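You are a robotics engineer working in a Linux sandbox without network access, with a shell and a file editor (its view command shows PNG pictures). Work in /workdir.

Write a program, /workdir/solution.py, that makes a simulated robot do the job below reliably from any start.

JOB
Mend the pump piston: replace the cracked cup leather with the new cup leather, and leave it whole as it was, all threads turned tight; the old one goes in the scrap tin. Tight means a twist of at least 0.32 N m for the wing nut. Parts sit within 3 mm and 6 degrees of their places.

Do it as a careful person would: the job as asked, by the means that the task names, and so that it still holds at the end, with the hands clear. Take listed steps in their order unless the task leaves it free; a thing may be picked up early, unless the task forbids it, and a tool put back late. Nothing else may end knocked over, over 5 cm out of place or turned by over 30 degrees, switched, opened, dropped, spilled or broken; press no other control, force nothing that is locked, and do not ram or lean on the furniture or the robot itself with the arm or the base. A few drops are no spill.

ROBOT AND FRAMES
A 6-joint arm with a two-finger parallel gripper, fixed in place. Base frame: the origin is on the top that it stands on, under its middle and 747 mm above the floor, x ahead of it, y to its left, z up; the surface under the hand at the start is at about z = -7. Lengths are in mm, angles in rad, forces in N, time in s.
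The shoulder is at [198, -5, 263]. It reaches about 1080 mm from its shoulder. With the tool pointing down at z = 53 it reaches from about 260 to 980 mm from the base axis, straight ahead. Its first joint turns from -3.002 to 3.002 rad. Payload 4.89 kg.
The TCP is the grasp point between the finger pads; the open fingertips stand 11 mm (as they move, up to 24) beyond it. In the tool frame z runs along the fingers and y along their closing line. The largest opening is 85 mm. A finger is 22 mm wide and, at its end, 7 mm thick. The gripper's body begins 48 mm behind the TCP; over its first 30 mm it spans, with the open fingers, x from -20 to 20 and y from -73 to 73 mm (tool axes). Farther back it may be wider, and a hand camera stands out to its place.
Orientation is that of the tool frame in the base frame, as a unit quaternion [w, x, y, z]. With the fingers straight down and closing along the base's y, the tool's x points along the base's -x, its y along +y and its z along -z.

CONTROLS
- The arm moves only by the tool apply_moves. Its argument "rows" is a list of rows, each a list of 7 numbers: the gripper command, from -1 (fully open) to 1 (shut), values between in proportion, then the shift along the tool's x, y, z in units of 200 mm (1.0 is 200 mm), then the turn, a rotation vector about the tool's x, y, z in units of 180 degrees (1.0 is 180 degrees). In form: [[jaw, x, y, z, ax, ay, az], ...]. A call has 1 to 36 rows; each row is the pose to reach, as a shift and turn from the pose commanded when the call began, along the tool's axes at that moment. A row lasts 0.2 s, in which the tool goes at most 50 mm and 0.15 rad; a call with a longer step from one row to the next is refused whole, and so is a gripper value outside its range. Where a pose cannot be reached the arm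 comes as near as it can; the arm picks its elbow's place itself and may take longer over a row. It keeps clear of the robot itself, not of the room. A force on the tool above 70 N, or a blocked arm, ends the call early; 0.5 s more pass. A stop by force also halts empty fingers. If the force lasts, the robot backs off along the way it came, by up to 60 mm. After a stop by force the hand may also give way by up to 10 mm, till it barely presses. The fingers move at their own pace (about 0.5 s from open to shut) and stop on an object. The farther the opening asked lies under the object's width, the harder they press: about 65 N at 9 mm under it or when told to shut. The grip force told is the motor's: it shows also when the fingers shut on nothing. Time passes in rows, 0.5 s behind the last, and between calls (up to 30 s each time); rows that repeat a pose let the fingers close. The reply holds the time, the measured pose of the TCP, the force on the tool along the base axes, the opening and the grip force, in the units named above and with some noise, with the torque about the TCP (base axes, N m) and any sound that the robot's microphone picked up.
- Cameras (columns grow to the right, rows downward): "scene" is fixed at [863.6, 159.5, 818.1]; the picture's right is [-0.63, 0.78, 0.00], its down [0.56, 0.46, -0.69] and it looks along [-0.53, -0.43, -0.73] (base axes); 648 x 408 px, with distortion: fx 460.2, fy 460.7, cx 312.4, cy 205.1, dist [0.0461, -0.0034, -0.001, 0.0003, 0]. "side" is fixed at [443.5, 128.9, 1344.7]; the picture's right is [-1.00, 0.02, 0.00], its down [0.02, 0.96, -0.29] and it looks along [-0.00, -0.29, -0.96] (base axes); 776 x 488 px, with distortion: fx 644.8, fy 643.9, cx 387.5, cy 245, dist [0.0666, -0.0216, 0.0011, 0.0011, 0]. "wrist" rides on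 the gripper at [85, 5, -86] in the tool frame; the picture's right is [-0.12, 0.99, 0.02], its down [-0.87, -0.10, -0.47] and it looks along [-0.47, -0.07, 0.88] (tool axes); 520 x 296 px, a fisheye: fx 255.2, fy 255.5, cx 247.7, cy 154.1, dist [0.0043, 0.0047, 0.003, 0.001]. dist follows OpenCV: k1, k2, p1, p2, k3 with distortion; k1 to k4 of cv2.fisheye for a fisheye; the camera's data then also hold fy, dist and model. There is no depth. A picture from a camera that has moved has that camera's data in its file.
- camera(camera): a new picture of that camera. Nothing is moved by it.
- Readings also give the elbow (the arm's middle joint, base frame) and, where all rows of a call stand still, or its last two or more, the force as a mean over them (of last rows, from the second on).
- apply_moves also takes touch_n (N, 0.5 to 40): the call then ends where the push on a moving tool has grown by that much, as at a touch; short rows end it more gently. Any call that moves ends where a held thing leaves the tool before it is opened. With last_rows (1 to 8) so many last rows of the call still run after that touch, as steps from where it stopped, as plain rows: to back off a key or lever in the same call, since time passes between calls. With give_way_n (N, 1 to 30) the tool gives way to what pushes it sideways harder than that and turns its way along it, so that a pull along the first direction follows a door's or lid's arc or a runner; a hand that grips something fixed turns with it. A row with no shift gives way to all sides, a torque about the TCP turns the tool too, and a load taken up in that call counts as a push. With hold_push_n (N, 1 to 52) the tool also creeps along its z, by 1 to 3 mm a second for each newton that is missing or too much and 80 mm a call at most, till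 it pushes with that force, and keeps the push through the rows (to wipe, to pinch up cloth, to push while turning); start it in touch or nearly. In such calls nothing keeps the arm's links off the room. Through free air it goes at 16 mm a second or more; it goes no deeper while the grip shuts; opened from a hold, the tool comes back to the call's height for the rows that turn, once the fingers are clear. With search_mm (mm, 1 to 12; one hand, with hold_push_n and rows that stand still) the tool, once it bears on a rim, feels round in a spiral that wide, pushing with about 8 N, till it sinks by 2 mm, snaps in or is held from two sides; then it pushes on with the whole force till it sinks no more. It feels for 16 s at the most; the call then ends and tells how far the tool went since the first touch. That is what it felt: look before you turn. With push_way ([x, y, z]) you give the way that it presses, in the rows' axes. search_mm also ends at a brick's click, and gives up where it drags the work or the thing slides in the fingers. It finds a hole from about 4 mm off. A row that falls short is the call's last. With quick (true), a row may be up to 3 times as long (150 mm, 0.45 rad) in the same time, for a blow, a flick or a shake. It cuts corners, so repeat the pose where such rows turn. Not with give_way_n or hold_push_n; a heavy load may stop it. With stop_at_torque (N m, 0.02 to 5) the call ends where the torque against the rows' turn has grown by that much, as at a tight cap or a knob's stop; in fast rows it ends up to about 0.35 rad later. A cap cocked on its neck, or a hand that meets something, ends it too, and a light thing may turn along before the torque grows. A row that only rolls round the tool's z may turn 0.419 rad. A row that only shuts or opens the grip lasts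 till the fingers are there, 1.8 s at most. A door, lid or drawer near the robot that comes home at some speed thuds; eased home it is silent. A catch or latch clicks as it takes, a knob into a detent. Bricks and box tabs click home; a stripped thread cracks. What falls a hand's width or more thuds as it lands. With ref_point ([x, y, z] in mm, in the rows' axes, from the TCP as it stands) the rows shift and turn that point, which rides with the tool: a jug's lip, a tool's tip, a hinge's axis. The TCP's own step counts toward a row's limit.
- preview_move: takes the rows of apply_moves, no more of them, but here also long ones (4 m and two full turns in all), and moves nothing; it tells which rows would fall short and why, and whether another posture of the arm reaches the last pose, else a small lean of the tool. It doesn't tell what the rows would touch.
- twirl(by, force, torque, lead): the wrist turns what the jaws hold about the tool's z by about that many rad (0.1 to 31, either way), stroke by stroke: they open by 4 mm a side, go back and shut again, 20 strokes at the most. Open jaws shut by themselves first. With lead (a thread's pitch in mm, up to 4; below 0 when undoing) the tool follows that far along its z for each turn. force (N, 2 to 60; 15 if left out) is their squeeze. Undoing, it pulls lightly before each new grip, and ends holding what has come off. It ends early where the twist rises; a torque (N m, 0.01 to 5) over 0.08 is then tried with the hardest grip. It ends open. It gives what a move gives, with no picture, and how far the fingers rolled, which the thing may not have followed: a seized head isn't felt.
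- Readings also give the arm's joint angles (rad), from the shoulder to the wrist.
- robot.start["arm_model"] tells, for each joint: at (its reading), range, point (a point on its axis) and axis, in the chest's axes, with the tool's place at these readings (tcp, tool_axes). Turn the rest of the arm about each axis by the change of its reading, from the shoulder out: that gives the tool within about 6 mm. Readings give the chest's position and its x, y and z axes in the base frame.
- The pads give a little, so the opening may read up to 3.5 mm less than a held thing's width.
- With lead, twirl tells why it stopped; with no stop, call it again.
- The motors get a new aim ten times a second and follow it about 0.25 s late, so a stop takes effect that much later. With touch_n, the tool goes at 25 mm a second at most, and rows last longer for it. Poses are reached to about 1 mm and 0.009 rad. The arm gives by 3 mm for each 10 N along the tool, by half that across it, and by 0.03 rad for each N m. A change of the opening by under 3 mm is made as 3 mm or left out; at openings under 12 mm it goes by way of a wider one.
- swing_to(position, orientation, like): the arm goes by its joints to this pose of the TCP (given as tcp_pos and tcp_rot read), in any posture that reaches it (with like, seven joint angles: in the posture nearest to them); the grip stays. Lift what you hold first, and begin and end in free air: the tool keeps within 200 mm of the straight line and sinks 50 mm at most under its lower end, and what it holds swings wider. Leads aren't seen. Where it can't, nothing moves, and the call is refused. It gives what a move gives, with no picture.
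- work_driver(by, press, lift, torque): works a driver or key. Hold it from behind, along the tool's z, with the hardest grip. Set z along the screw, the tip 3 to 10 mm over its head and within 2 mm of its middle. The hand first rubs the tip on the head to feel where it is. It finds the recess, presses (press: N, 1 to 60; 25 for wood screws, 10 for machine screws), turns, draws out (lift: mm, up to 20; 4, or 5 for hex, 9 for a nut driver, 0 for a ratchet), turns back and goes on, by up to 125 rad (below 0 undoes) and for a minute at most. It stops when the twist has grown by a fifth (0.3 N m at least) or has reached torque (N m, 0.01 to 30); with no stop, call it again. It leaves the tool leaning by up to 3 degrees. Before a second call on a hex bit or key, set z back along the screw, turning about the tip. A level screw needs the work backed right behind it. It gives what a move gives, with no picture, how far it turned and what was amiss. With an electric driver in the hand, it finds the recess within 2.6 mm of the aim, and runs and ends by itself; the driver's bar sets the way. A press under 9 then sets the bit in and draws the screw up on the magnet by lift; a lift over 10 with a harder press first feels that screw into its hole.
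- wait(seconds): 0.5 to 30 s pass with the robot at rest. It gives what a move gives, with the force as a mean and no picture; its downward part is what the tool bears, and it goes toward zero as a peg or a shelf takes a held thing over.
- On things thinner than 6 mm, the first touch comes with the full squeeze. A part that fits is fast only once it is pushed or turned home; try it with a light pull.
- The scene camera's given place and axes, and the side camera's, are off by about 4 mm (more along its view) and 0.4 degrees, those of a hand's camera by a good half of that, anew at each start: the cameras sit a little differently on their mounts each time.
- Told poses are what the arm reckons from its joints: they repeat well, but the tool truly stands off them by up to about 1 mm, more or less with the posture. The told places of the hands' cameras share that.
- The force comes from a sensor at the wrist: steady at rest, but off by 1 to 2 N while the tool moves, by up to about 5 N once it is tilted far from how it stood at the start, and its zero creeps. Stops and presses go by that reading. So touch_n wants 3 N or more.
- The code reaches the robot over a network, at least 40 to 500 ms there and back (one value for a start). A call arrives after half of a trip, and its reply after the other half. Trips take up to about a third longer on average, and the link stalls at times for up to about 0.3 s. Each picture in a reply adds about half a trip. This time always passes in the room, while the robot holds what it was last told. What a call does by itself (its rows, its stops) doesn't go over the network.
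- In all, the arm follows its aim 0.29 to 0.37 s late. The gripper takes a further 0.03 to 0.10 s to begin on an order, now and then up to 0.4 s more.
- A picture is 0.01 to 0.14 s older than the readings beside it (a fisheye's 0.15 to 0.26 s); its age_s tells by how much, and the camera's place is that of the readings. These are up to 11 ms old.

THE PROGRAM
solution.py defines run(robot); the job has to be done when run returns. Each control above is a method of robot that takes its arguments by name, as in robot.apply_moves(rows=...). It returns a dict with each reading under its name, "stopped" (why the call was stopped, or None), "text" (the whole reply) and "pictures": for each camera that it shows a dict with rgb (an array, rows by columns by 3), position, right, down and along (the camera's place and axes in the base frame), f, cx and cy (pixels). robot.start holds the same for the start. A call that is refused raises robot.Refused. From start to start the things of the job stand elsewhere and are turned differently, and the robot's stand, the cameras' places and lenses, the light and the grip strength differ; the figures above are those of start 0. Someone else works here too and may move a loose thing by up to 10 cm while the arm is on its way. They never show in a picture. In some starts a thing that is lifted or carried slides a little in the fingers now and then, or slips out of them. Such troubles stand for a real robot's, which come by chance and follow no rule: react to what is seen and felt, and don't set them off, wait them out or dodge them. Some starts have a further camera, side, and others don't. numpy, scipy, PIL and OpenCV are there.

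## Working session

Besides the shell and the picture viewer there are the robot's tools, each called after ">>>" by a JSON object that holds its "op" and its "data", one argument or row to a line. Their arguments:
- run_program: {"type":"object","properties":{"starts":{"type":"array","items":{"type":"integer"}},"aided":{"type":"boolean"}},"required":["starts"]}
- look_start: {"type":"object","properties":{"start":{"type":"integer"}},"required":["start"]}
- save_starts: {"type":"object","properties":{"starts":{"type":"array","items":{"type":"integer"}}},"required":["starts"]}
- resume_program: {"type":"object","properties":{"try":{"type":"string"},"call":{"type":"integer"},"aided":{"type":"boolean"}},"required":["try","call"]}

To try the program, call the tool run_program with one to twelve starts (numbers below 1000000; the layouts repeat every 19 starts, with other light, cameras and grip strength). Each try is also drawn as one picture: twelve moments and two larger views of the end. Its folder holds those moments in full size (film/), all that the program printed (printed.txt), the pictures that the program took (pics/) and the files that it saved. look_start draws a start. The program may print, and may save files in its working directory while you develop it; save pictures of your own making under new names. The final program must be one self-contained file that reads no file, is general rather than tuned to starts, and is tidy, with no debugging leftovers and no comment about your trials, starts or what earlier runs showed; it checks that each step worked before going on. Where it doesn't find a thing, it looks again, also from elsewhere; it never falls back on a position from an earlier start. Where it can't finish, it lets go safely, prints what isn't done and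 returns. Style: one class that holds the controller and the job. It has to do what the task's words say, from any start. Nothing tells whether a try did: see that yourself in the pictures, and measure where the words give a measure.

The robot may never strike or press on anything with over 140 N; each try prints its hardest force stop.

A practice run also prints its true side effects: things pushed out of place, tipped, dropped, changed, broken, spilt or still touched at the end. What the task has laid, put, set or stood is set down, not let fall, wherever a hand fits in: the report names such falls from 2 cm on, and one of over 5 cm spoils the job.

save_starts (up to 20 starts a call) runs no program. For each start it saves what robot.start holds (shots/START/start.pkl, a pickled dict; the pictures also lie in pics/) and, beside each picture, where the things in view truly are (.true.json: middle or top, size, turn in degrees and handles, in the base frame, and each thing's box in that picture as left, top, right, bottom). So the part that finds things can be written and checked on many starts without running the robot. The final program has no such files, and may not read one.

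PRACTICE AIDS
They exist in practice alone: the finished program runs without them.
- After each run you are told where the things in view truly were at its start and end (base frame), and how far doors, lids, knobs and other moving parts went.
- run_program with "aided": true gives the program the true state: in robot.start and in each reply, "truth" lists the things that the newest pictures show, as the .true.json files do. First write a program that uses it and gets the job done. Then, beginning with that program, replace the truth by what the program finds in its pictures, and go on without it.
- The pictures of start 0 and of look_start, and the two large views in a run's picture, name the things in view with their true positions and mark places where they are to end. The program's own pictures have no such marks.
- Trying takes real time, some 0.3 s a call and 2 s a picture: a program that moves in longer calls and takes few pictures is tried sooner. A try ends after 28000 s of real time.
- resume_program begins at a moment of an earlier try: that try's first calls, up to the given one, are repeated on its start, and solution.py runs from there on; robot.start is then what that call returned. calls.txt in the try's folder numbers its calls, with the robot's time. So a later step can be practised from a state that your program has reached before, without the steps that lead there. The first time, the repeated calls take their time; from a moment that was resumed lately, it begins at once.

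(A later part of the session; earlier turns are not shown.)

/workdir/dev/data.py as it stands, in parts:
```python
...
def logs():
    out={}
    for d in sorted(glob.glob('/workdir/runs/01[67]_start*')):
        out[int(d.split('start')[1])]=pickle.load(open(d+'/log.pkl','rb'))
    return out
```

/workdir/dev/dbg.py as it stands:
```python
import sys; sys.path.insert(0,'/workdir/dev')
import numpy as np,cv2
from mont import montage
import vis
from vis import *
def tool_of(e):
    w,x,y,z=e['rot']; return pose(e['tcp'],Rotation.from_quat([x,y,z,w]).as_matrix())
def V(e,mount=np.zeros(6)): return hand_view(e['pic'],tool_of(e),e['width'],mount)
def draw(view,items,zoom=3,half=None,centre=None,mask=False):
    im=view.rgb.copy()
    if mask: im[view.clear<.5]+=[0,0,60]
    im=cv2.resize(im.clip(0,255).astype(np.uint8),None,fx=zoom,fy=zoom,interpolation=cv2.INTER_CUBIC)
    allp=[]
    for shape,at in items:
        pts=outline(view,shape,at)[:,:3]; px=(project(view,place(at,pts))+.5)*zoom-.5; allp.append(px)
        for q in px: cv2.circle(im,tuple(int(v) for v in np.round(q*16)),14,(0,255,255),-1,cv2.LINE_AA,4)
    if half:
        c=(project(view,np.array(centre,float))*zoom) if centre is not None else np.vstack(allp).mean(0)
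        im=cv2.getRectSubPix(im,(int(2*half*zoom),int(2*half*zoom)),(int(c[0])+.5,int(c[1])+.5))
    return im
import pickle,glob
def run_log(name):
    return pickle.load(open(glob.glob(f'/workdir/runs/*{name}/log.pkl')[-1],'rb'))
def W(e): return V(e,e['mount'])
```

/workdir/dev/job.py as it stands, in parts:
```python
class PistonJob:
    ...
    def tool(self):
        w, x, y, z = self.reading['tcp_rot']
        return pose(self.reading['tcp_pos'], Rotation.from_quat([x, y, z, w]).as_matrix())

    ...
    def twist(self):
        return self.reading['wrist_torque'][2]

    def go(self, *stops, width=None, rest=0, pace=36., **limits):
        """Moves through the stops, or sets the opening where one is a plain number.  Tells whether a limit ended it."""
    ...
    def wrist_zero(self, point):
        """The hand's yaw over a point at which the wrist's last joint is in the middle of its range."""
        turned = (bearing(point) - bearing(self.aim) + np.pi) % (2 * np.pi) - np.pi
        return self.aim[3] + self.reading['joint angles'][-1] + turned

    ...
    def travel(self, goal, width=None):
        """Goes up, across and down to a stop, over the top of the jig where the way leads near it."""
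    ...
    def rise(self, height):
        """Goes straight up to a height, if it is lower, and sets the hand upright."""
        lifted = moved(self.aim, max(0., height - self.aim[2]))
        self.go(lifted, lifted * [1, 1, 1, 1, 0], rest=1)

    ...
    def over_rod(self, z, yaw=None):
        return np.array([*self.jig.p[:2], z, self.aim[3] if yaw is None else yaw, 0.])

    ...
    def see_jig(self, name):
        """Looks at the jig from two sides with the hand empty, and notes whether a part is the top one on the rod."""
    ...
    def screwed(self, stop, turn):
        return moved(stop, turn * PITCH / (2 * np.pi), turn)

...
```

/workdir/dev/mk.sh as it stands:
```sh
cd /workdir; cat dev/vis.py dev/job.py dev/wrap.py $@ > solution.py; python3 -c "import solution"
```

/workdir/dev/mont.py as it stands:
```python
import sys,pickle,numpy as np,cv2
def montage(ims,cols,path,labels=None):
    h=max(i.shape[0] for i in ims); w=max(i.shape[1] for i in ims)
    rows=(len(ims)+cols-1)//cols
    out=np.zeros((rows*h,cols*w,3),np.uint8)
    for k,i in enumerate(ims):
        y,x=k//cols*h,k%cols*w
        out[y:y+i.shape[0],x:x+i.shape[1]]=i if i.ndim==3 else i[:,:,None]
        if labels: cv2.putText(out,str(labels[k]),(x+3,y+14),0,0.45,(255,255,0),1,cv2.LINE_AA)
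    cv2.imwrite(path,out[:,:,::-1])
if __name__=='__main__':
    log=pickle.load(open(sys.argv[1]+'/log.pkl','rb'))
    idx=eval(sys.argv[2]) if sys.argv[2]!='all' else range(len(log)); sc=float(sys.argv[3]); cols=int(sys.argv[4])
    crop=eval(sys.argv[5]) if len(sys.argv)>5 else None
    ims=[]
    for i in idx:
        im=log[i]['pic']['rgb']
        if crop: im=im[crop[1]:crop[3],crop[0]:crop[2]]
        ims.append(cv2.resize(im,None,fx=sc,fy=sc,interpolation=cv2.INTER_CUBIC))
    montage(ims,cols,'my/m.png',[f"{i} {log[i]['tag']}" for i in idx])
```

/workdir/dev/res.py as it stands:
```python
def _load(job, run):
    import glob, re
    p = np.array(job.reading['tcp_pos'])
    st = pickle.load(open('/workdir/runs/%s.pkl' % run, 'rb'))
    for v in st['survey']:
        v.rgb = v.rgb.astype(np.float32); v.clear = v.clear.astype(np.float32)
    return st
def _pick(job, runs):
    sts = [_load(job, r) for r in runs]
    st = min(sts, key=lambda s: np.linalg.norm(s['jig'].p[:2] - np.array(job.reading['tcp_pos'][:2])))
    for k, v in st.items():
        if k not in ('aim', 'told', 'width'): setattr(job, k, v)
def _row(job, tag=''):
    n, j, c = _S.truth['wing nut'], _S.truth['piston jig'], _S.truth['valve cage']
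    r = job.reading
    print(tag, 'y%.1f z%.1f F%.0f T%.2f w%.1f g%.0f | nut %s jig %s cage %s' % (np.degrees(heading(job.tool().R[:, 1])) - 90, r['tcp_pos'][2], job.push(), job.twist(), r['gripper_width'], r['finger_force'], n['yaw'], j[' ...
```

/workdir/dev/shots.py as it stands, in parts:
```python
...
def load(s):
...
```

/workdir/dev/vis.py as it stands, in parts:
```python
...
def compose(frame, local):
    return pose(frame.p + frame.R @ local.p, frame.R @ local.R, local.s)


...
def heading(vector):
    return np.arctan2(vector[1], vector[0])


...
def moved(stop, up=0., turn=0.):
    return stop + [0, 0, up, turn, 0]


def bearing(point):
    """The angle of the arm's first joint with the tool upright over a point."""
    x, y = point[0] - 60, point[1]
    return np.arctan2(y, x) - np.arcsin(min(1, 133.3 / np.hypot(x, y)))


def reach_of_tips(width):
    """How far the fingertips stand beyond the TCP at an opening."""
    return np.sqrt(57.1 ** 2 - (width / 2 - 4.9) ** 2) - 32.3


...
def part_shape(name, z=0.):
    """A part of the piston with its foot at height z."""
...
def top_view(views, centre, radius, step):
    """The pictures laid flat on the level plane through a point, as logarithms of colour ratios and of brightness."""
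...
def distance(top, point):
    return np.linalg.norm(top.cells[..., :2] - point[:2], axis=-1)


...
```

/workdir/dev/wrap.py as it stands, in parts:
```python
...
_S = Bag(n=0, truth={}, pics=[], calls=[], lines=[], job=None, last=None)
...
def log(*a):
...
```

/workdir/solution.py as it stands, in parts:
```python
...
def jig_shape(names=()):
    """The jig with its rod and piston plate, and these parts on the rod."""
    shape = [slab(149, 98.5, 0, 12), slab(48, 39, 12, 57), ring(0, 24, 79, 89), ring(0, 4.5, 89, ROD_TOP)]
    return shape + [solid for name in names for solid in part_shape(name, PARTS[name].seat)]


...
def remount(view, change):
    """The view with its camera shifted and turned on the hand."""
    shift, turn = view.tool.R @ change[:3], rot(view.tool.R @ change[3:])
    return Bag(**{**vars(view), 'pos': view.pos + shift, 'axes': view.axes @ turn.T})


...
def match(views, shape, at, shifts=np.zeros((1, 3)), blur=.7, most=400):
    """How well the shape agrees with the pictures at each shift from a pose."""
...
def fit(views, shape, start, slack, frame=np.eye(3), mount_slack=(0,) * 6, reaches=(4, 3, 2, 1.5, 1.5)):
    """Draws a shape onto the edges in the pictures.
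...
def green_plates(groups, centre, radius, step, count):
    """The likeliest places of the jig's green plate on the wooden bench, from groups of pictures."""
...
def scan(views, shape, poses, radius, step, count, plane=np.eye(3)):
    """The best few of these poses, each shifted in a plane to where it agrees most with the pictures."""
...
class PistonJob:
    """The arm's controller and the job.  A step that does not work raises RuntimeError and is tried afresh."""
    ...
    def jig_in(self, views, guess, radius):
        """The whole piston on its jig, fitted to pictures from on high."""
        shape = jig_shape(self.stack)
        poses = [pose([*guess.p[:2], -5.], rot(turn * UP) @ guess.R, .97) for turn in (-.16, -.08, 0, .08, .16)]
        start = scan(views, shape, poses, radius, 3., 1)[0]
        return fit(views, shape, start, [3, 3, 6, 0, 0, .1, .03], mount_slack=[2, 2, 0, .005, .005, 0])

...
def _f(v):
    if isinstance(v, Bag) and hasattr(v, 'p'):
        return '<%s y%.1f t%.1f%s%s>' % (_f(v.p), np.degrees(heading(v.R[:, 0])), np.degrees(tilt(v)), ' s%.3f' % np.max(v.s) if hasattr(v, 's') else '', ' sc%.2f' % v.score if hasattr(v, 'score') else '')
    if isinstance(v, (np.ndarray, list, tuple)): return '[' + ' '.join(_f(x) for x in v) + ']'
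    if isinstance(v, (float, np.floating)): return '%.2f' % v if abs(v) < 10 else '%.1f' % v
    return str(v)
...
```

>>> {"op": "resume_program", "data": {
  "try": "runs/020_start85",
  "call": 22,
  "aided": true
}}

```text
start 85: the program ran to its end; ended at 214 s after 107 calls; force stops 0; side effects: pp nut is still touched; picture: runs/023_start85/film.png
truly, at the start (base frame, mm): piston jig middle [500.0, -218.0, 68.0], turned 117.0 degrees; piston plate middle [500.0, -218.0, 71.0], turned 117.0 degrees; cup leather middle [691.0, -174.0, 1.0], turned -41.0 degrees; brass spreader middle [500.0, -218.0, 91.0], turned 117.0 degrees; valve cage middle [500.0, -218.0, 117.0], turned 117.0 degrees; wing nut middle [500.0, -218.0, 144.0], turned 117.0 degrees; cracked cup leather middle [500.0, -218.0, 83.0], turned 117.0 degrees; scrap tin top [289.0, -224.0, -3.0], turned -178.0 degrees; pump piston leaflet middle [280.0, -455.0, 131.0], turned -178.0 degrees; scrap tin middle [289.0, -224.0, 8.0], turned -178.0 degrees
truly, at the end (base frame, mm): piston jig middle [503.0, -221.0, 68.0], turned 118.0 degrees; piston plate middle [503.0, -221.0, 71.0], turned 118.0 degrees; cup leather middle [691.0, -174.0, 1.0], turned -41.0 degrees; brass spreader middle [503.0, -221.0, 91.0], turned 117.0 degrees; valve cage middle [503.0, -221.0, 118.0], turned 117.0 degrees; wing nut middle [503.0, -221.0, 144.0], turned 136.0 degrees; cracked cup leather middle [503.0, -221.0, 83.0], turned 118.0 degrees; scrap tin top [289.0, -224.0, -3.0], turned -178.0 degrees; spares board middle [679.0, -256.0, -2.0], turned 166.0 degrees; scrap tin middle [289.0, -224.0, 8.0], turned -178.0 degrees; pump piston leaflet middle [280.0, -455.0, 131.0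], turned -178.0 degrees; frog game leaflet middle [765.0, -549.0, 131.0], turned 180.0 degrees
free y-62.9 z176.7 F0 T0.02 w12.8 g0 | nut 117.0 jig 117.0 cage 117.0
touch 0.3517587939698501
pressed y-62.8 z168.4 F42 T-0.01 w12.0 g5 | nut 117.0 jig 117.0 cage 117.0
1/117:-0.41 1/118:-0.53 3/118:-0.53 5/118:-0.54 8/118:-0.07 11/118:-0.07 14/118:-0.07 17/118:-0.08 20/118:-0.08 23/118:-0.07 25/118:-0.07 28/118:-0.08 31/118:-0.07 34/118:-0.07 37/118:-0.08 40/118:-0.07 43/118:-0.06 46/118:-0.07 49/118:-0.07 51/118:-0.07 54/118:-0.07 57/118:-0.08 -291/118:-0.07 -280/118:-0.07 -268/118:-0.07 -255/118:0.01 
 y45.9 z168.6 F44 T0.01 w15.9 g4 | nut -137.0 jig 118.0 cage 118.0
-266/118:-0.02 -278/118:0.00 -289/118:0.05 60/118:0.05 56/118:0.05 53/118:-0.01 49/118:0.06 46/118:0.06 42/118:0.06 39/118:0.00 36/118:0.04 32/118:0.06 29/118:0.06 25/118:0.05 22/118:0.06 18/118:0.05 15/118:-0.01 12/118:0.06 8/118:0.06 5/118:0.06 1/118:0.06 -2/118:0.05 -6/118:0.06 -9/118:0.06 -12/118:0.07 -16/118:0.06 -20/118:0.07 -23/118:0.06 -26/118:0.07 -30/118:0.07 -33/118:0.07 -37/118:0.07 -40/118:0.07 -43/118:0.07 -47/118:0.07 -50/118:0.08 -54/118:0.09 -57/118:0.08 -61/118:0.09 -64/118:0.08 -67/118:0.10 -71/118:0.10 -74/118:0.16 -78/118:0.18 
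 y-137.1 z168.5 F41 T0.18 w8.4 g2 | nut 40.0 jig 118.0 cage 116.0
-75/118:-0.16 -72/118:-0.13 -68/118:-0.10 -65/118:-0.08 -61/118:-0.06 -58/118:-0.09 -54/118:-0.07 -51/118:-0.09 -48/118:-0.10 -44/118:-0.08 -41/118:-0.09 -37/118:-0.06 -34/118:-0.07 -30/118:-0.07 -27/118:-0.06 -24/118:-0.06 -20/118:-0.06 -17/118:-0.06 -13/118:-0.05 -10/118:-0.05 -6/118:-0.05 -3/118:-0.06 0/118:-0.05 4/118:-0.06 7/118:-0.05 11/118:-0.04 14/118:-0.04 18/118:-0.05
```

```bash
cd /workdir && cat > dev/x2.py <<'E'
def pressed(stop, force):
    return stop - force * np.array([.115 * np.cos(bearing(stop)), .115 * np.sin(bearing(stop)), .39, 0, 0])
def _dev(job):
    _pick(job, ['020_start79/state_18', '020_start85/state_18', '019_start88/state_18'])
    job.go(70., rest=1)
    nut = job.see_jig('wing nut')
    top = job.wrist_zero(job.jig.p) + 2.3
    yaw = top - (top - heading(nut.R[:, 0])) % np.pi
    width = 13
    goal = job.over_rod(nut.p[2] + 14 * job.jig.s + reach_of_tips(width), yaw)
    job.travel(moved(goal, 25), width=width)
    job.go(moved(goal, 8), rest=2); _row(job, 'free')
    job.go(moved(goal, -8), pace=2, touch_n=4)
    print('touch', job.aim[2] - goal[2], job.jig.s, job.tool().p)
    base = job.aim
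    job.go(0., rest=3); _row(job, 'closed')
    job.go(pressed(base, 50), pace=4, rest=2); _row(job, 'pressed'); print(job.reading['mean force'], job.tool().p)
    def step(a):
        try: job.go(job.screwed(job.aim, a), rest=2)
        except RuntimeError as e: print(e); job.go(rest=2)
        n, j = _S.truth['wing nut'], _S.truth['piston jig']
        print('%d/%d:%.2f' % ((n['yaw'] - j['yaw'] + 180) % 360 - 180, j['yaw'], job.twist()), end=' ')
    for k in range(8):
        step(.05)
        if k == 1: _row(job)
    print(); _row(job)
    job.go(*[job.screwed(job.aim, -a) for a in np.arange(.08, 2.8, .08)], stop_at_torque=.3); _row(job, 'stop')
    for k in range(20):
        step(-.06)
        if job.twist() > .85: break
    print(); _row(job); print(job.reading['mean force'], job.tool().p)
    job.go(moved(job.aim, turn=.02), pressed(moved(job.aim, turn=.02), -50), 14., pace=4, rest=2); _row(job)
    job.rise(220)
E
sh dev/mk.sh dev/res.py dev/x2.py
```

```text
(no output)
```

>>> {"op": "resume_program", "data": {
  "try": "runs/020_start85",
  "call": 22,
  "aided": true
}}

```text
start 85: the program ran to its end; ended at 109 s after 39 calls; force stops 0; side effects: pp nut is still touched; picture: runs/024_start85/film.png
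truly, at the start (base frame, mm): piston jig middle [500.0, -218.0, 68.0], turned 117.0 degrees; piston plate middle [500.0, -218.0, 71.0], turned 117.0 degrees; cup leather middle [691.0, -174.0, 1.0], turned -41.0 degrees; brass spreader middle [500.0, -218.0, 91.0], turned 117.0 degrees; valve cage middle [500.0, -218.0, 117.0], turned 117.0 degrees; wing nut middle [500.0, -218.0, 144.0], turned 117.0 degrees; cracked cup leather middle [500.0, -218.0, 83.0], turned 117.0 degrees; scrap tin top [289.0, -224.0, -3.0], turned -178.0 degrees; pump piston leaflet middle [280.0, -455.0, 131.0], turned -178.0 degrees; scrap tin middle [289.0, -224.0, 8.0], turned -178.0 degrees
truly, at the end (base frame, mm): piston jig middle [499.0, -218.0, 68.0], turned 55.0 degrees; piston plate middle [499.0, -218.0, 71.0], turned 54.0 degrees; cup leather middle [691.0, -174.0, 1.0], turned -41.0 degrees; brass spreader middle [499.0, -218.0, 91.0], turned 54.0 degrees; valve cage middle [499.0, -218.0, 117.0], turned 54.0 degrees; wing nut middle [499.0, -218.0, 143.0], turned -37.0 degrees; cracked cup leather middle [499.0, -218.0, 83.0], turned 54.0 degrees; scrap tin top [289.0, -224.0, -3.0], turned -178.0 degrees; spares board middle [679.0, -256.0, -2.0], turned 166.0 degrees; scrap tin middle [289.0, -224.0, 8.0], turned -178.0 degrees; pump piston leaflet middle [280.0, -455.0, 131.0], turned -178.0 degrees; frog game leaflet middle [765.0, -549.0, 131.0], turned 180.0 degrees
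free y-62.5 z177.3 F0 T0.01 w13.2 g0 | nut 117.0 jig 117.0 cage 117.0
touch -0.4522613065326766 0.9226622188901294 [ 500.3 -217.8  168.7]
closed y-62.5 z168.8 F1 T-0.01 w5.6 g40 | nut 117.0 jig 117.0 cage 117.0
pressed y-62.5 z168.7 F45 T0.01 w5.6 g40 | nut 117.0 jig 117.0 cage 117.0
[2.72, -2.2, 44.82] [ 500.  -217.6  168.7]
2/117:-0.58 3/118:-0.60  y-58.0 z168.6 F48 T-0.60 w6.0 g40 | nut 121.0 jig 118.0 cage 118.0
7/118:-0.06 10/118:-0.07 13/118:-0.06 16/118:-0.05 19/118:-0.06 22/118:-0.05 
 y-39.7 z168.7 F45 T-0.05 w5.6 g40 | nut 140.0 jig 118.0 cage 118.0
stop y-153.0 z168.6 F2 T-0.26 w5.6 g40 | nut 27.0 jig 118.0 cage 118.0
-92/116:0.26 -92/113:0.23 -91/109:0.24 -91/106:0.28 -92/103:0.28 -91/99:0.27 -92/96:0.21 -91/92:0.27 -91/89:0.26 -91/85:0.30 -91/82:0.26 -92/79:0.29 -91/75:0.24 -92/72:0.29 -92/69:0.27 -92/65:0.25 -92/62:0.33 -91/58:0.30 -92/55:0.21 -92/55:0.16 
 y-217.3 z168.6 F6 T0.16 w5.6 g40 | nut -37.0 jig 55.0 cage 54.0
Traceback (most recent call last):
  File "solution.py", line 1187, in run
    _dev(_S.job)
    ~~~~^^^^^^^^
  File "solution.py", line 1242, in _dev
    print(); _row(job); print(job.reading['mean force'], job.tool().p)
                              ~~~~~~~~~~~^^^^^^^^^^^^^^
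KeyError: 'mean force'
```

>>> {"op": "resume_program", "data": {
  "try": "runs/020_start79",
  "call": 22,
  "aided": true
}}

```text
start 79: the program ran to its end; ended at 107 s after 37 calls; force stops 0; side effects: none; picture: runs/025_start79/film.png
truly, at the start (base frame, mm): piston jig middle [230.0, -489.0, 77.0], turned -165.0 degrees; piston plate middle [230.0, -489.0, 81.0], turned -165.0 degrees; cup leather middle [267.0, -243.0, 17.0], turned -55.0 degrees; brass spreader middle [230.0, -489.0, 102.0], turned -165.0 degrees; valve cage middle [230.0, -489.0, 130.0], turned -165.0 degrees; wing nut middle [230.0, -489.0, 157.0], turned -165.0 degrees; cracked cup leather middle [230.0, -489.0, 93.0], turned -165.0 degrees; scrap tin top [223.0, -736.0, 3.0], turned -118.0 degrees
truly, at the end (base frame, mm): piston jig middle [231.0, -488.0, 77.0], turned -177.0 degrees; piston plate middle [231.0, -488.0, 81.0], turned -177.0 degrees; cup leather middle [267.0, -243.0, 17.0], turned -55.0 degrees; brass spreader middle [231.0, -488.0, 102.0], turned -178.0 degrees; valve cage middle [232.0, -488.0, 130.0], turned -178.0 degrees; wing nut middle [231.0, -488.0, 157.0], turned 13.0 degrees; cracked cup leather middle [231.0, -488.0, 93.0], turned -178.0 degrees; scrap tin top [223.0, -736.0, 3.0], turned -118.0 degrees; spares board middle [253.0, -277.0, 4.0], turned -67.0 degrees; scrap tin middle [223.0, -736.0, 15.0], turned -118.0 degrees; pump piston leaflet middle [539.0, -717.0, 130.0], turned -103.0 degrees
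free y15.1 z194.3 F-0 T-0.01 w13.6 g0 | nut -165.0 jig -165.0 cage -165.0
touch -3.7889447236181013 0.9797595407331525 [ 231.  -489.3  182.4]
closed y15.1 z182.7 F1 T0.02 w5.9 g11 | nut -165.0 jig -165.0 cage -165.0
pressed y15.1 z182.4 F44 T0.01 w5.9 g11 | nut -165.0 jig -165.0 cage -165.0
[1.21, -2.31, 43.64] [ 231.  -489.   182.4]
3/-165:-0.04 5/-165:-0.04  y20.4 z182.4 F44 T-0.04 w5.9 g12 | nut -160.0 jig -165.0 cage -165.0
8/-165:-0.06 11/-165:-0.05 14/-165:-0.04 17/-165:-0.06 20/-165:-0.06 23/-165:-0.06 
 y37.8 z182.5 F46 T-0.06 w5.6 g11 | nut -142.0 jig -165.0 cage -165.0
stop y-117.7 z181.9 F45 T0.07 w5.9 g12 | nut 62.0 jig -165.0 cage -165.0
-136/-165:0.10 -140/-165:0.17 -143/-165:0.18 -146/-165:0.24 -150/-165:0.29 -152/-165:0.39 -156/-165:0.35 -156/-165:0.42 -159/-165:0.57 -160/-165:0.55 -161/-165:0.64 -164/-165:0.71 -166/-165:0.72 -168/-166:0.85 -170/-167:0.92 
 y-168.1 z181.9 F46 T0.92 w10.5 g39 | nut 23.0 jig -167.0 cage -168.0
[-0.98, -0.44, 45.92] [ 229.9 -488.   181.9]
 y-168.6 z182.2 F1 T0.01 w14.0 g0 | nut 13.0 jig -177.0 cage -178.0
```

>>> {"op": "resume_program", "data": {
  "try": "runs/019_start88",
  "call": 22,
  "aided": true
}}

```text
start 88: the program ran to its end; ended at 87 s after 22 calls; force stops 0; side effects: none; picture: runs/026_start88/film.png
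truly, at the start (base frame, mm): piston jig middle [253.0, -448.0, 78.0], turned -59.0 degrees; piston plate middle [253.0, -448.0, 82.0], turned -59.0 degrees; cup leather middle [319.0, -198.0, 16.0], turned 150.0 degrees; brass spreader middle [253.0, -448.0, 103.0], turned -59.0 degrees; valve cage middle [253.0, -448.0, 131.0], turned -59.0 degrees; wing nut middle [253.0, -448.0, 159.0], turned -59.0 degrees; cracked cup leather middle [253.0, -448.0, 95.0], turned -59.0 degrees; scrap tin top [262.0, -684.0, 4.0], turned -85.0 degrees; frog game leaflet middle [619.0, -223.0, 129.0], turned -97.0 degrees; spares board middle [300.0, -212.0, 4.0], turned -103.0 degrees
truly, at the end (base frame, mm): piston jig middle [254.0, -452.0, 78.0], turned -60.0 degrees; piston plate middle [254.0, -452.0, 82.0], turned -60.0 degrees; cup leather middle [319.0, -198.0, 16.0], turned 150.0 degrees; brass spreader middle [254.0, -452.0, 103.0], turned -60.0 degrees; valve cage middle [254.0, -452.0, 131.0], turned -60.0 degrees; wing nut middle [254.0, -452.0, 159.0], turned 172.0 degrees; cracked cup leather middle [254.0, -452.0, 95.0], turned -60.0 degrees; scrap tin top [262.0, -684.0, 4.0], turned -85.0 degrees; scrap tin middle [262.0, -684.0, 15.0], turned -85.0 degrees; spares board middle [300.0, -212.0, 4.0], turned -103.0 degrees; pump piston leaflet middle [504.0, -718.0, 129.0], turned -84.0 degrees; frog game leaflet middle [619.0, -223.0, 129.0], turned -97.0 degrees
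free y-58.6 z190.1 F-0 T0.00 w13.3 g0 | nut -59.0 jig -59.0 cage -59.0
touch 1.3467336683416988 0.9961807996782682 [ 253.4 -447.9  183.6]
closed y-58.6 z183.8 F0 T0.00 w5.9 g64 | nut -59.0 jig -59.0 cage -59.0
pressed y-58.5 z183.6 F44 T-0.01 w5.9 g63 | nut -59.0 jig -59.0 cage -59.0
[1.61, -5.29, 44.38] [ 253.4 -447.6  183.6]
2/-59:-0.66 4/-59:-0.63  y-54.1 z183.6 F45 T-0.63 w5.9 g64 | nut -55.0 jig -59.0 cage -59.0
9/-59:-0.07 11/-59:-0.09 14/-59:-0.07 17/-59:-0.08 20/-59:-0.07 23/-59:-0.07 
 y-35.8 z183.4 F47 T-0.07 w5.9 g64 | nut -36.0 jig -59.0 cage -59.0
stop y-186.1 z183.1 F1 T-0.39 w5.9 g63 | nut 174.0 jig -59.0 cage -59.0
-127/-59:1.02 
 y-187.1 z183.1 F3 T1.02 w6.3 g64 | nut 174.0 jig -59.0 cage -59.0
[-1.2, -0.05, 3.37] [ 253.2 -447.6  183.1]
 y-187.6 z202.4 F-0 T-0.01 w14.0 g0 | nut 172.0 jig -60.0 cage -60.0
```

```bash
cd /workdir && cat > dev/t13.py <<'E'
import sys; sys.path.insert(0,'/workdir/dev')
from dbg import *
sys.path.insert(0,'/workdir')
import solution as S
L=run_log('019_start83')
print([(e['n'],e['by'][-3:]) for e in L])
sv=[V(e) for e in L[:4]]; cl=[V(e) for e in L[4:8]]
t=L[-1]['truth']['piston jig']; print(t)
job=S.PistonJob.__new__(S.PistonJob); job.stack=['old leather', 'spreader', 'valve cage', 'wing nut']
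g=green_plates([sv],np.array([460,-273,6.]),350,4.,1)[0]
j=job.jig_in(sv,g,18); print(S._f(j),j.mount)
shape=jig_shape(job.stack[:-1])
st=scan(cl,shape,[j],6,1.,1)[0]; print(S._f(st))
for mx in (-6,-4,-2,0,2):
  m=np.array([mx,0,0,0,0,0.])
  vs=[remount(v,m) for v in sv+cl]
  st=scan(vs[4:],shape,[j],6,1.,1)[0]
  r=fit(vs,shape,st,[3,3,4,0,0,.1,.02],mount_slack=[3,3,0,.005,.005,0],reaches=(4,3,2,2,1.5,1.5)); print(mx,'%.2f'%st.score,S._f(r),(r.mount+m).round(3),match([remount(v,r.mount) for v in vs[4:]],shape,r))
ims=[draw(v,[(shape,j)],2,110) for v in cl]
cv2.imwrite('/tmp/a.png',np.hstack(ims)[...,::-1])
E
python3 dev/t13.py
```

```text
[(4, ['find_jig', 'look_round', 'look']), (6, ['find_jig', 'look_round', 'look']), (8, ['find_jig', 'look_round', 'look']), (10, ['find_jig', 'look_round', 'look']), (12, ['measure_jig', 'look_round', 'look']), (14, ['measure_jig', 'look_round', 'look']), (16, ['measure_jig', 'look_round', 'look']), (18, ['measure_jig', 'look_round', 'look'])]
{'name': 'piston jig', 'centre': [460.0, -273.0, 69.0], 'size': [139.0, 93.0, 147.0], 'yaw': -172.0, 'tilt': 0, 'foot_top_z': [-4.0, 143.0]}
<[459.6 -273.2 -8.64] y7.4 t0.0 s0.939 sc0.51> [-0.88508561 -0.44890358  0.         -0.00306392 -0.00466467  0.        ]
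<[458.6 -270.2 -8.64] y7.4 t0.0 s0.939 sc0.32>
-6 0.34 <[460.0 -273.0 -2.34] y6.7 t0.0 s0.926 sc0.49> [-4.769e+00  7.400e-02  0.000e+00 -3.000e-03 -1.000e-03  0.000e+00] [0.48575516]
-4 0.44 <[460.0 -272.9 -1.64] y6.9 t0.0 s0.925 sc0.49> [-4.807e+00  1.340e-01  0.000e+00 -3.000e-03 -1.000e-03  0.000e+00] [0.49160005]
-2 0.43 <[460.0 -272.9 -1.88] y6.9 t0.0 s0.926 sc0.49> [-4.712e+00  1.280e-01  0.000e+00 -3.000e-03 -1.000e-03  0.000e+00] [0.49160069]
0 0.32 <[459.9 -272.8 -2.16] y7.0 t0.0 s0.927 sc0.49> [-4.513e+00  1.370e-01  0.000e+00 -2.000e-03 -1.000e-03  0.000e+00] [0.49050178]
2 0.27 <[460.0 -273.4 -1.85] y6.9 t0.0 s0.936 sc0.39> [ 3.097 -0.738  0.    -0.004 -0.016  0.   ] [0.31809196]
```

View /tmp/a.png

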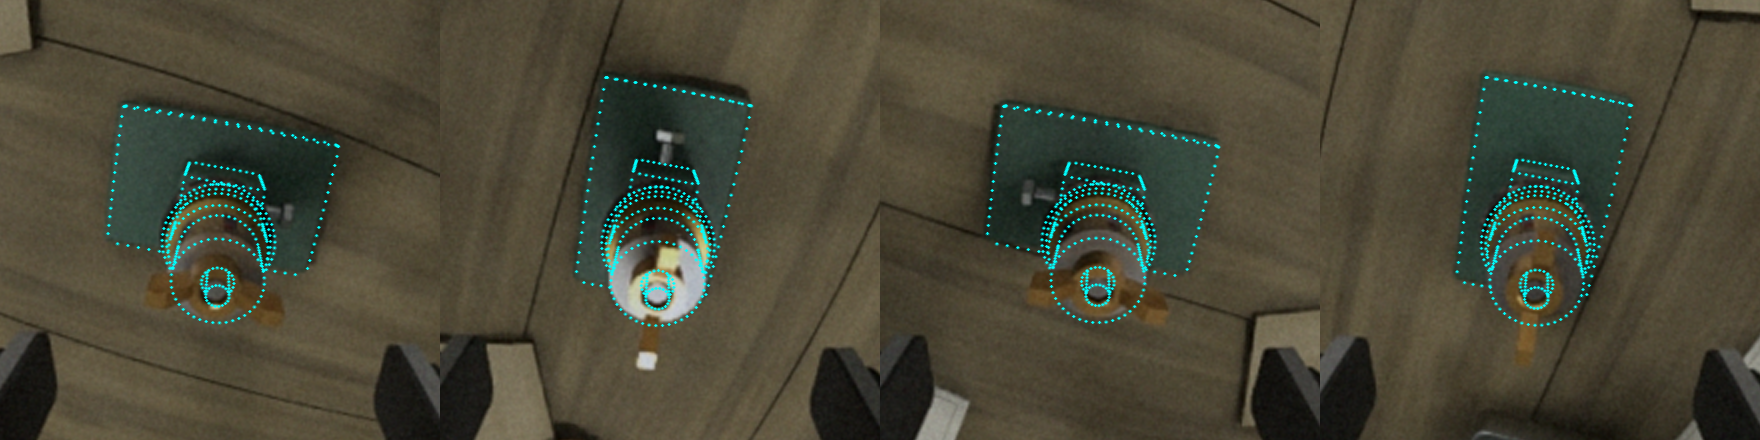

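```bash
cd /workdir && grep -E '^#(119|201|210|154|158) ' runs/020_start81/trace.txt | cut -c1-170; cat > dev/t14.py <<'E'
import sys; sys.path.insert(0,'/workdir/dev')
from dbg import *
L=run_log(sys.argv[1])
ims=[]
for e in L:
    if e['n'] in [int(a) for a in sys.argv[2:]]:
        v=W(e); h=e['held']; at=compose(v.tool,h.at)
        ims.append(np.vstack([draw(v,[],2.5,62,at.p+[0,0,12]),draw(v,[(part_shape(h.name),at)],2.5,62,at.p+[0,0,12])]))
cv2.imwrite('/tmp/a.png',np.hstack(ims)[...,::-1])
E
python3 dev/t14.py 020_start81 119 136 154 176 201
```

```text
#119 SLID 0.35 0.47
#119 held old leather <[1.00 0.01 29.2] y-180.0 t179.8 s0.950> 0.47 [0.86 0.01 2.25] | old leather [224 -669] z273 y6 t0
#119 tin <[226.9 -667.9 15.2] y70.0 t0.0 sc0.73> | scrap tin [229 -668] z-7 y-107 t0
#154 held spreader <[-0.79 -0.23 39.2] y159.2 t179.8 s0.950> 0.63 [-0.71 -0.23 1.11] | spreader [335 -464] z159 y-110 t0
#154 over rod 0.64 [-0.35 0.16 0.00]
#158 held spreader <[-1.27 -0.25 39.4] y159.2 t179.6 s0.950> 0.62 [-0.48 -0.02 0.27] | spreader [335 -464] z160 y-110 t0
#158 over rod 0.66 [-0.11 0.21 0.00]
#201 SLID 0.55 0.63
#201 held wing nut <[-1.09 0.15 34.5] y90.2 t177.7 s0.950> 0.63 [-1.00 0.15 3.87] | wing nut [335 -464] z157 y-12 t0
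#201 over rod 0.50 [-0.23 -1.32 0.00]
#210 held wing nut <[-2.10 0.17 34.2] y90.2 t174.7 s0.950> 0.64 [-1.01 0.02 -0.35] | wing nut [335 -464] z159 y-12 t4
#210 over rod 0.56 [-0.27 -0.32 0.00]
```

View /tmp/a.png

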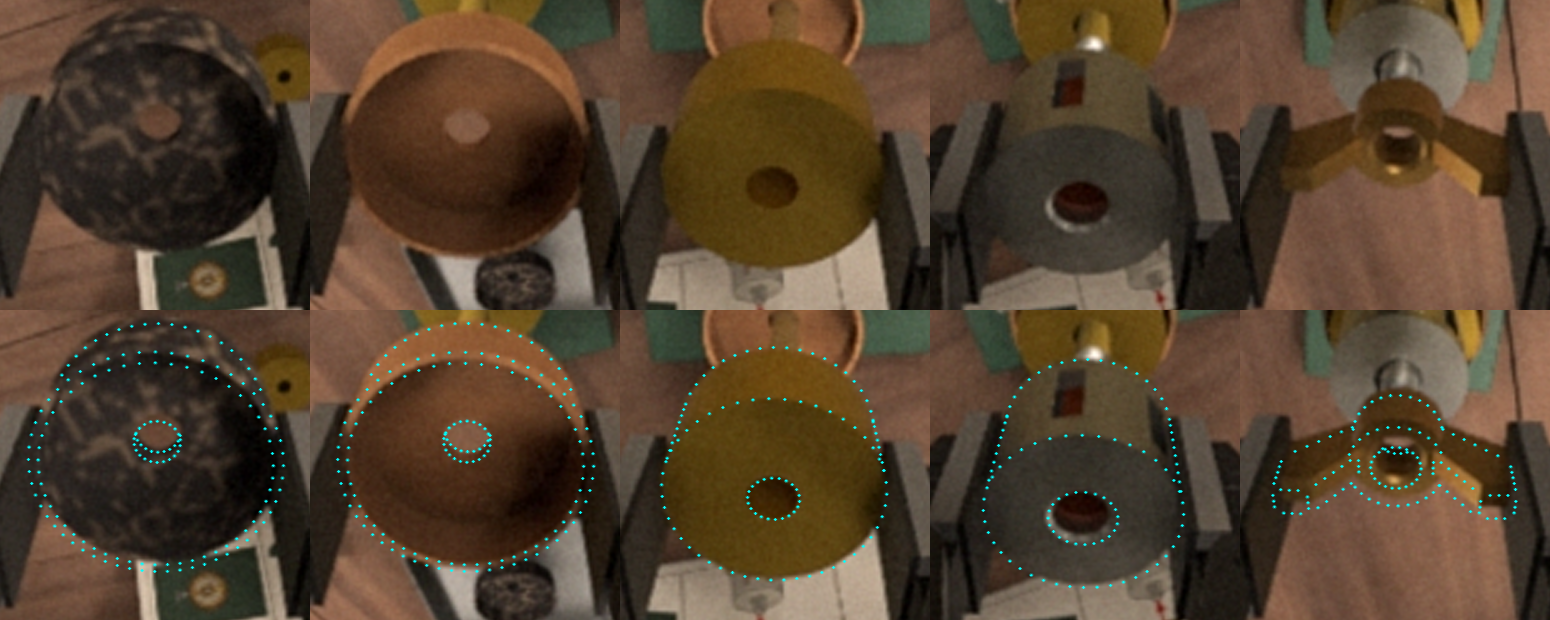

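```bash
cd /workdir && cat dev/data.py | head -30; python3 - <<'E'
import sys; sys.path.insert(0,'/workdir/dev')
from dbg import *
from data import logs
Ls=logs()
k=list(Ls)[0] if isinstance(Ls,dict) else 0
L=Ls[k]
print(type(Ls),k,[e['tag'] for e in L]); print(L[0].keys())
E
```

```text
import pickle,glob,numpy as np,cv2,sys
sys.path.insert(0,'/workdir/dev')
from mont import montage
def logs():
    out={}
    for d in sorted(glob.glob('/workdir/runs/01[67]_start*')):
        out[int(d.split('start')[1])]=pickle.load(open(d+'/log.pkl','rb'))
    return out
<class 'dict'> 57 ['start', 'start', 'start', 'survey', 'survey', 'survey', 'survey', 'close', 'close', 'close', 'close', 'leather', 'leather']
dict_keys(['tag', 'cam', 'pic', 'tcp', 'rot', 'width', 'truth'])
```

```bash
cd /workdir && cat > dev/t15.py <<'E'
import sys; sys.path.insert(0,'/workdir/dev')
from dbg import *
import os
def col(v,p):
    top=top_view([v],np.array(p,float),20,2.)
    m=top.seen&(abs(distance(top,np.array(p))-15)<5)
    if m.sum()<50: return None
    return np.median(top.warmth[m]),np.median(top.light[m])
for d in sorted(glob.glob('/workdir/runs/01[89]_*')+glob.glob('/workdir/runs/020_*')):
    L=pickle.load(open(d+'/log.pkl','rb'))
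    f=sorted(glob.glob(d+'/state_*.pkl'))
    if not f: continue
    c=pickle.load(open(f[0],'rb'))['colours']
    out={'cup leather':[],'cracked cup leather':[]}
    for e in L:
        if e['cam']!='wrist': continue
        v=W(e)
        for n in out:
            t=e['truth'].get(n)
            if not t: continue
            if t['foot_top_z'][0]>30 and not (e['held'] and 'leather' in e['held'].name) and not (e['stack']==['old leather']): continue
            p=[*t['centre'][:2],t['foot_top_z'][0]+6]
            ray=v.pos-p
            if ray[2]/np.linalg.norm(ray)<.75: continue
            r=col(v,p)
            if r: out[n].append(r)
    s=d[-11:]+' wood %.2f grey %.2f'%(c.wood,c.grey)
    for n,a in out.items():
        a=np.array(a)
        if len(a): s+=' | %s n%d warm %.2f..%.2f light %.1f..%.1f'%(n[:3],len(a),a[:,0].min()-c.wood,a[:,0].max()-c.wood,a[:,1].min(),a[:,1].max())
    print(s)
E
python3 dev/t15.py
```

```text
018_start76 wood 0.17 grey -0.12 | cup n15 warm 0.19..0.25 light 4.5..5.0 | cra n3 warm -0.10..-0.08 light 4.0..4.1
018_start77 wood 0.39 grey 0.11 | cup n12 warm 0.34..0.37 light 4.0..4.7 | cra n3 warm -0.11..-0.09 light 3.8..4.0
019_start78 wood 0.32 grey 0.02 | cup n6 warm 0.16..0.21 light 4.8..4.9 | cra n2 warm -0.13..-0.13 light 4.0..4.1
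019_start79 wood 0.43 grey 0.11 | cup n4 warm 0.13..0.15 light 4.7..4.8 | cra n2 warm -0.18..-0.17 light 3.7..3.7
019_start80 wood 0.34 grey 0.11 | cup n7 warm 0.13..0.15 light 4.9..5.1 | cra n2 warm -0.11..-0.11 light 4.3..4.3
019_start81 wood 0.42 grey 0.02 | cup n6 warm 0.13..0.15 light 4.7..4.9 | cra n2 warm -0.19..-0.19 light 3.8..3.9
019_start82 wood 0.36 grey 0.07 | cup n7 warm 0.08..0.08 light 4.7..4.9 | cra n2 warm -0.18..-0.18 light 3.9..3.9
019_start84 wood 0.36 grey 0.04 | cup n6 warm 0.23..0.25 light 5.0..5.0 | cra n2 warm -0.14..-0.14 light 4.2..4.3
019_start85 wood 0.28 grey 0.01 | cup n20 warm 0.24..0.27 light 4.8..5.0 | cra n2 warm -0.11..-0.11 light 4.1..4.2
019_start86 wood 0.55 grey 0.14 | cup n4 warm 0.12..0.14 light 4.7..4.9
019_start87 wood 0.25 grey 0.00 | cup n14 warm 0.13..0.14 light 4.5..4.7 | cra n2 warm -0.16..-0.16 light 3.9..4.0
019_start88 wood 0.34 grey -0.05 | cup n6 warm 0.04..0.04 light 4.6..4.7 | cra n2 warm -0.25..-0.22 light 3.7..3.8
019_start92 wood 0.33 grey -0.02 | cup n3 warm 0.16..0.16 light 4.8..4.9 | cra n2 warm -0.18..-0.18 light 4.3..4.3
020_start78 wood 0.32 grey 0.02 | cup n10 warm 0.16..0.22 light 4.6..4.9 | cra n5 warm -0.13..-0.13 light 3.3..4.1
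020_start79 wood 0.43 grey 0.11 | cup n7 warm 0.14..0.21 light 3.9..4.8 | cra n9 warm -0.18..-0.16 light 3.4..3.8
020_start81 wood 0.42 grey 0.02 | cup n8 warm 0.13..0.24 light 3.9..4.9 | cra n10 warm -0.19..-0.18 light 3.6..4.1
020_start85 wood 0.28 grey 0.01 | cup n13 warm 0.24..0.28 light 4.7..5.0 | cra n6 warm -0.11..-0.09 light 3.7..4.1
```

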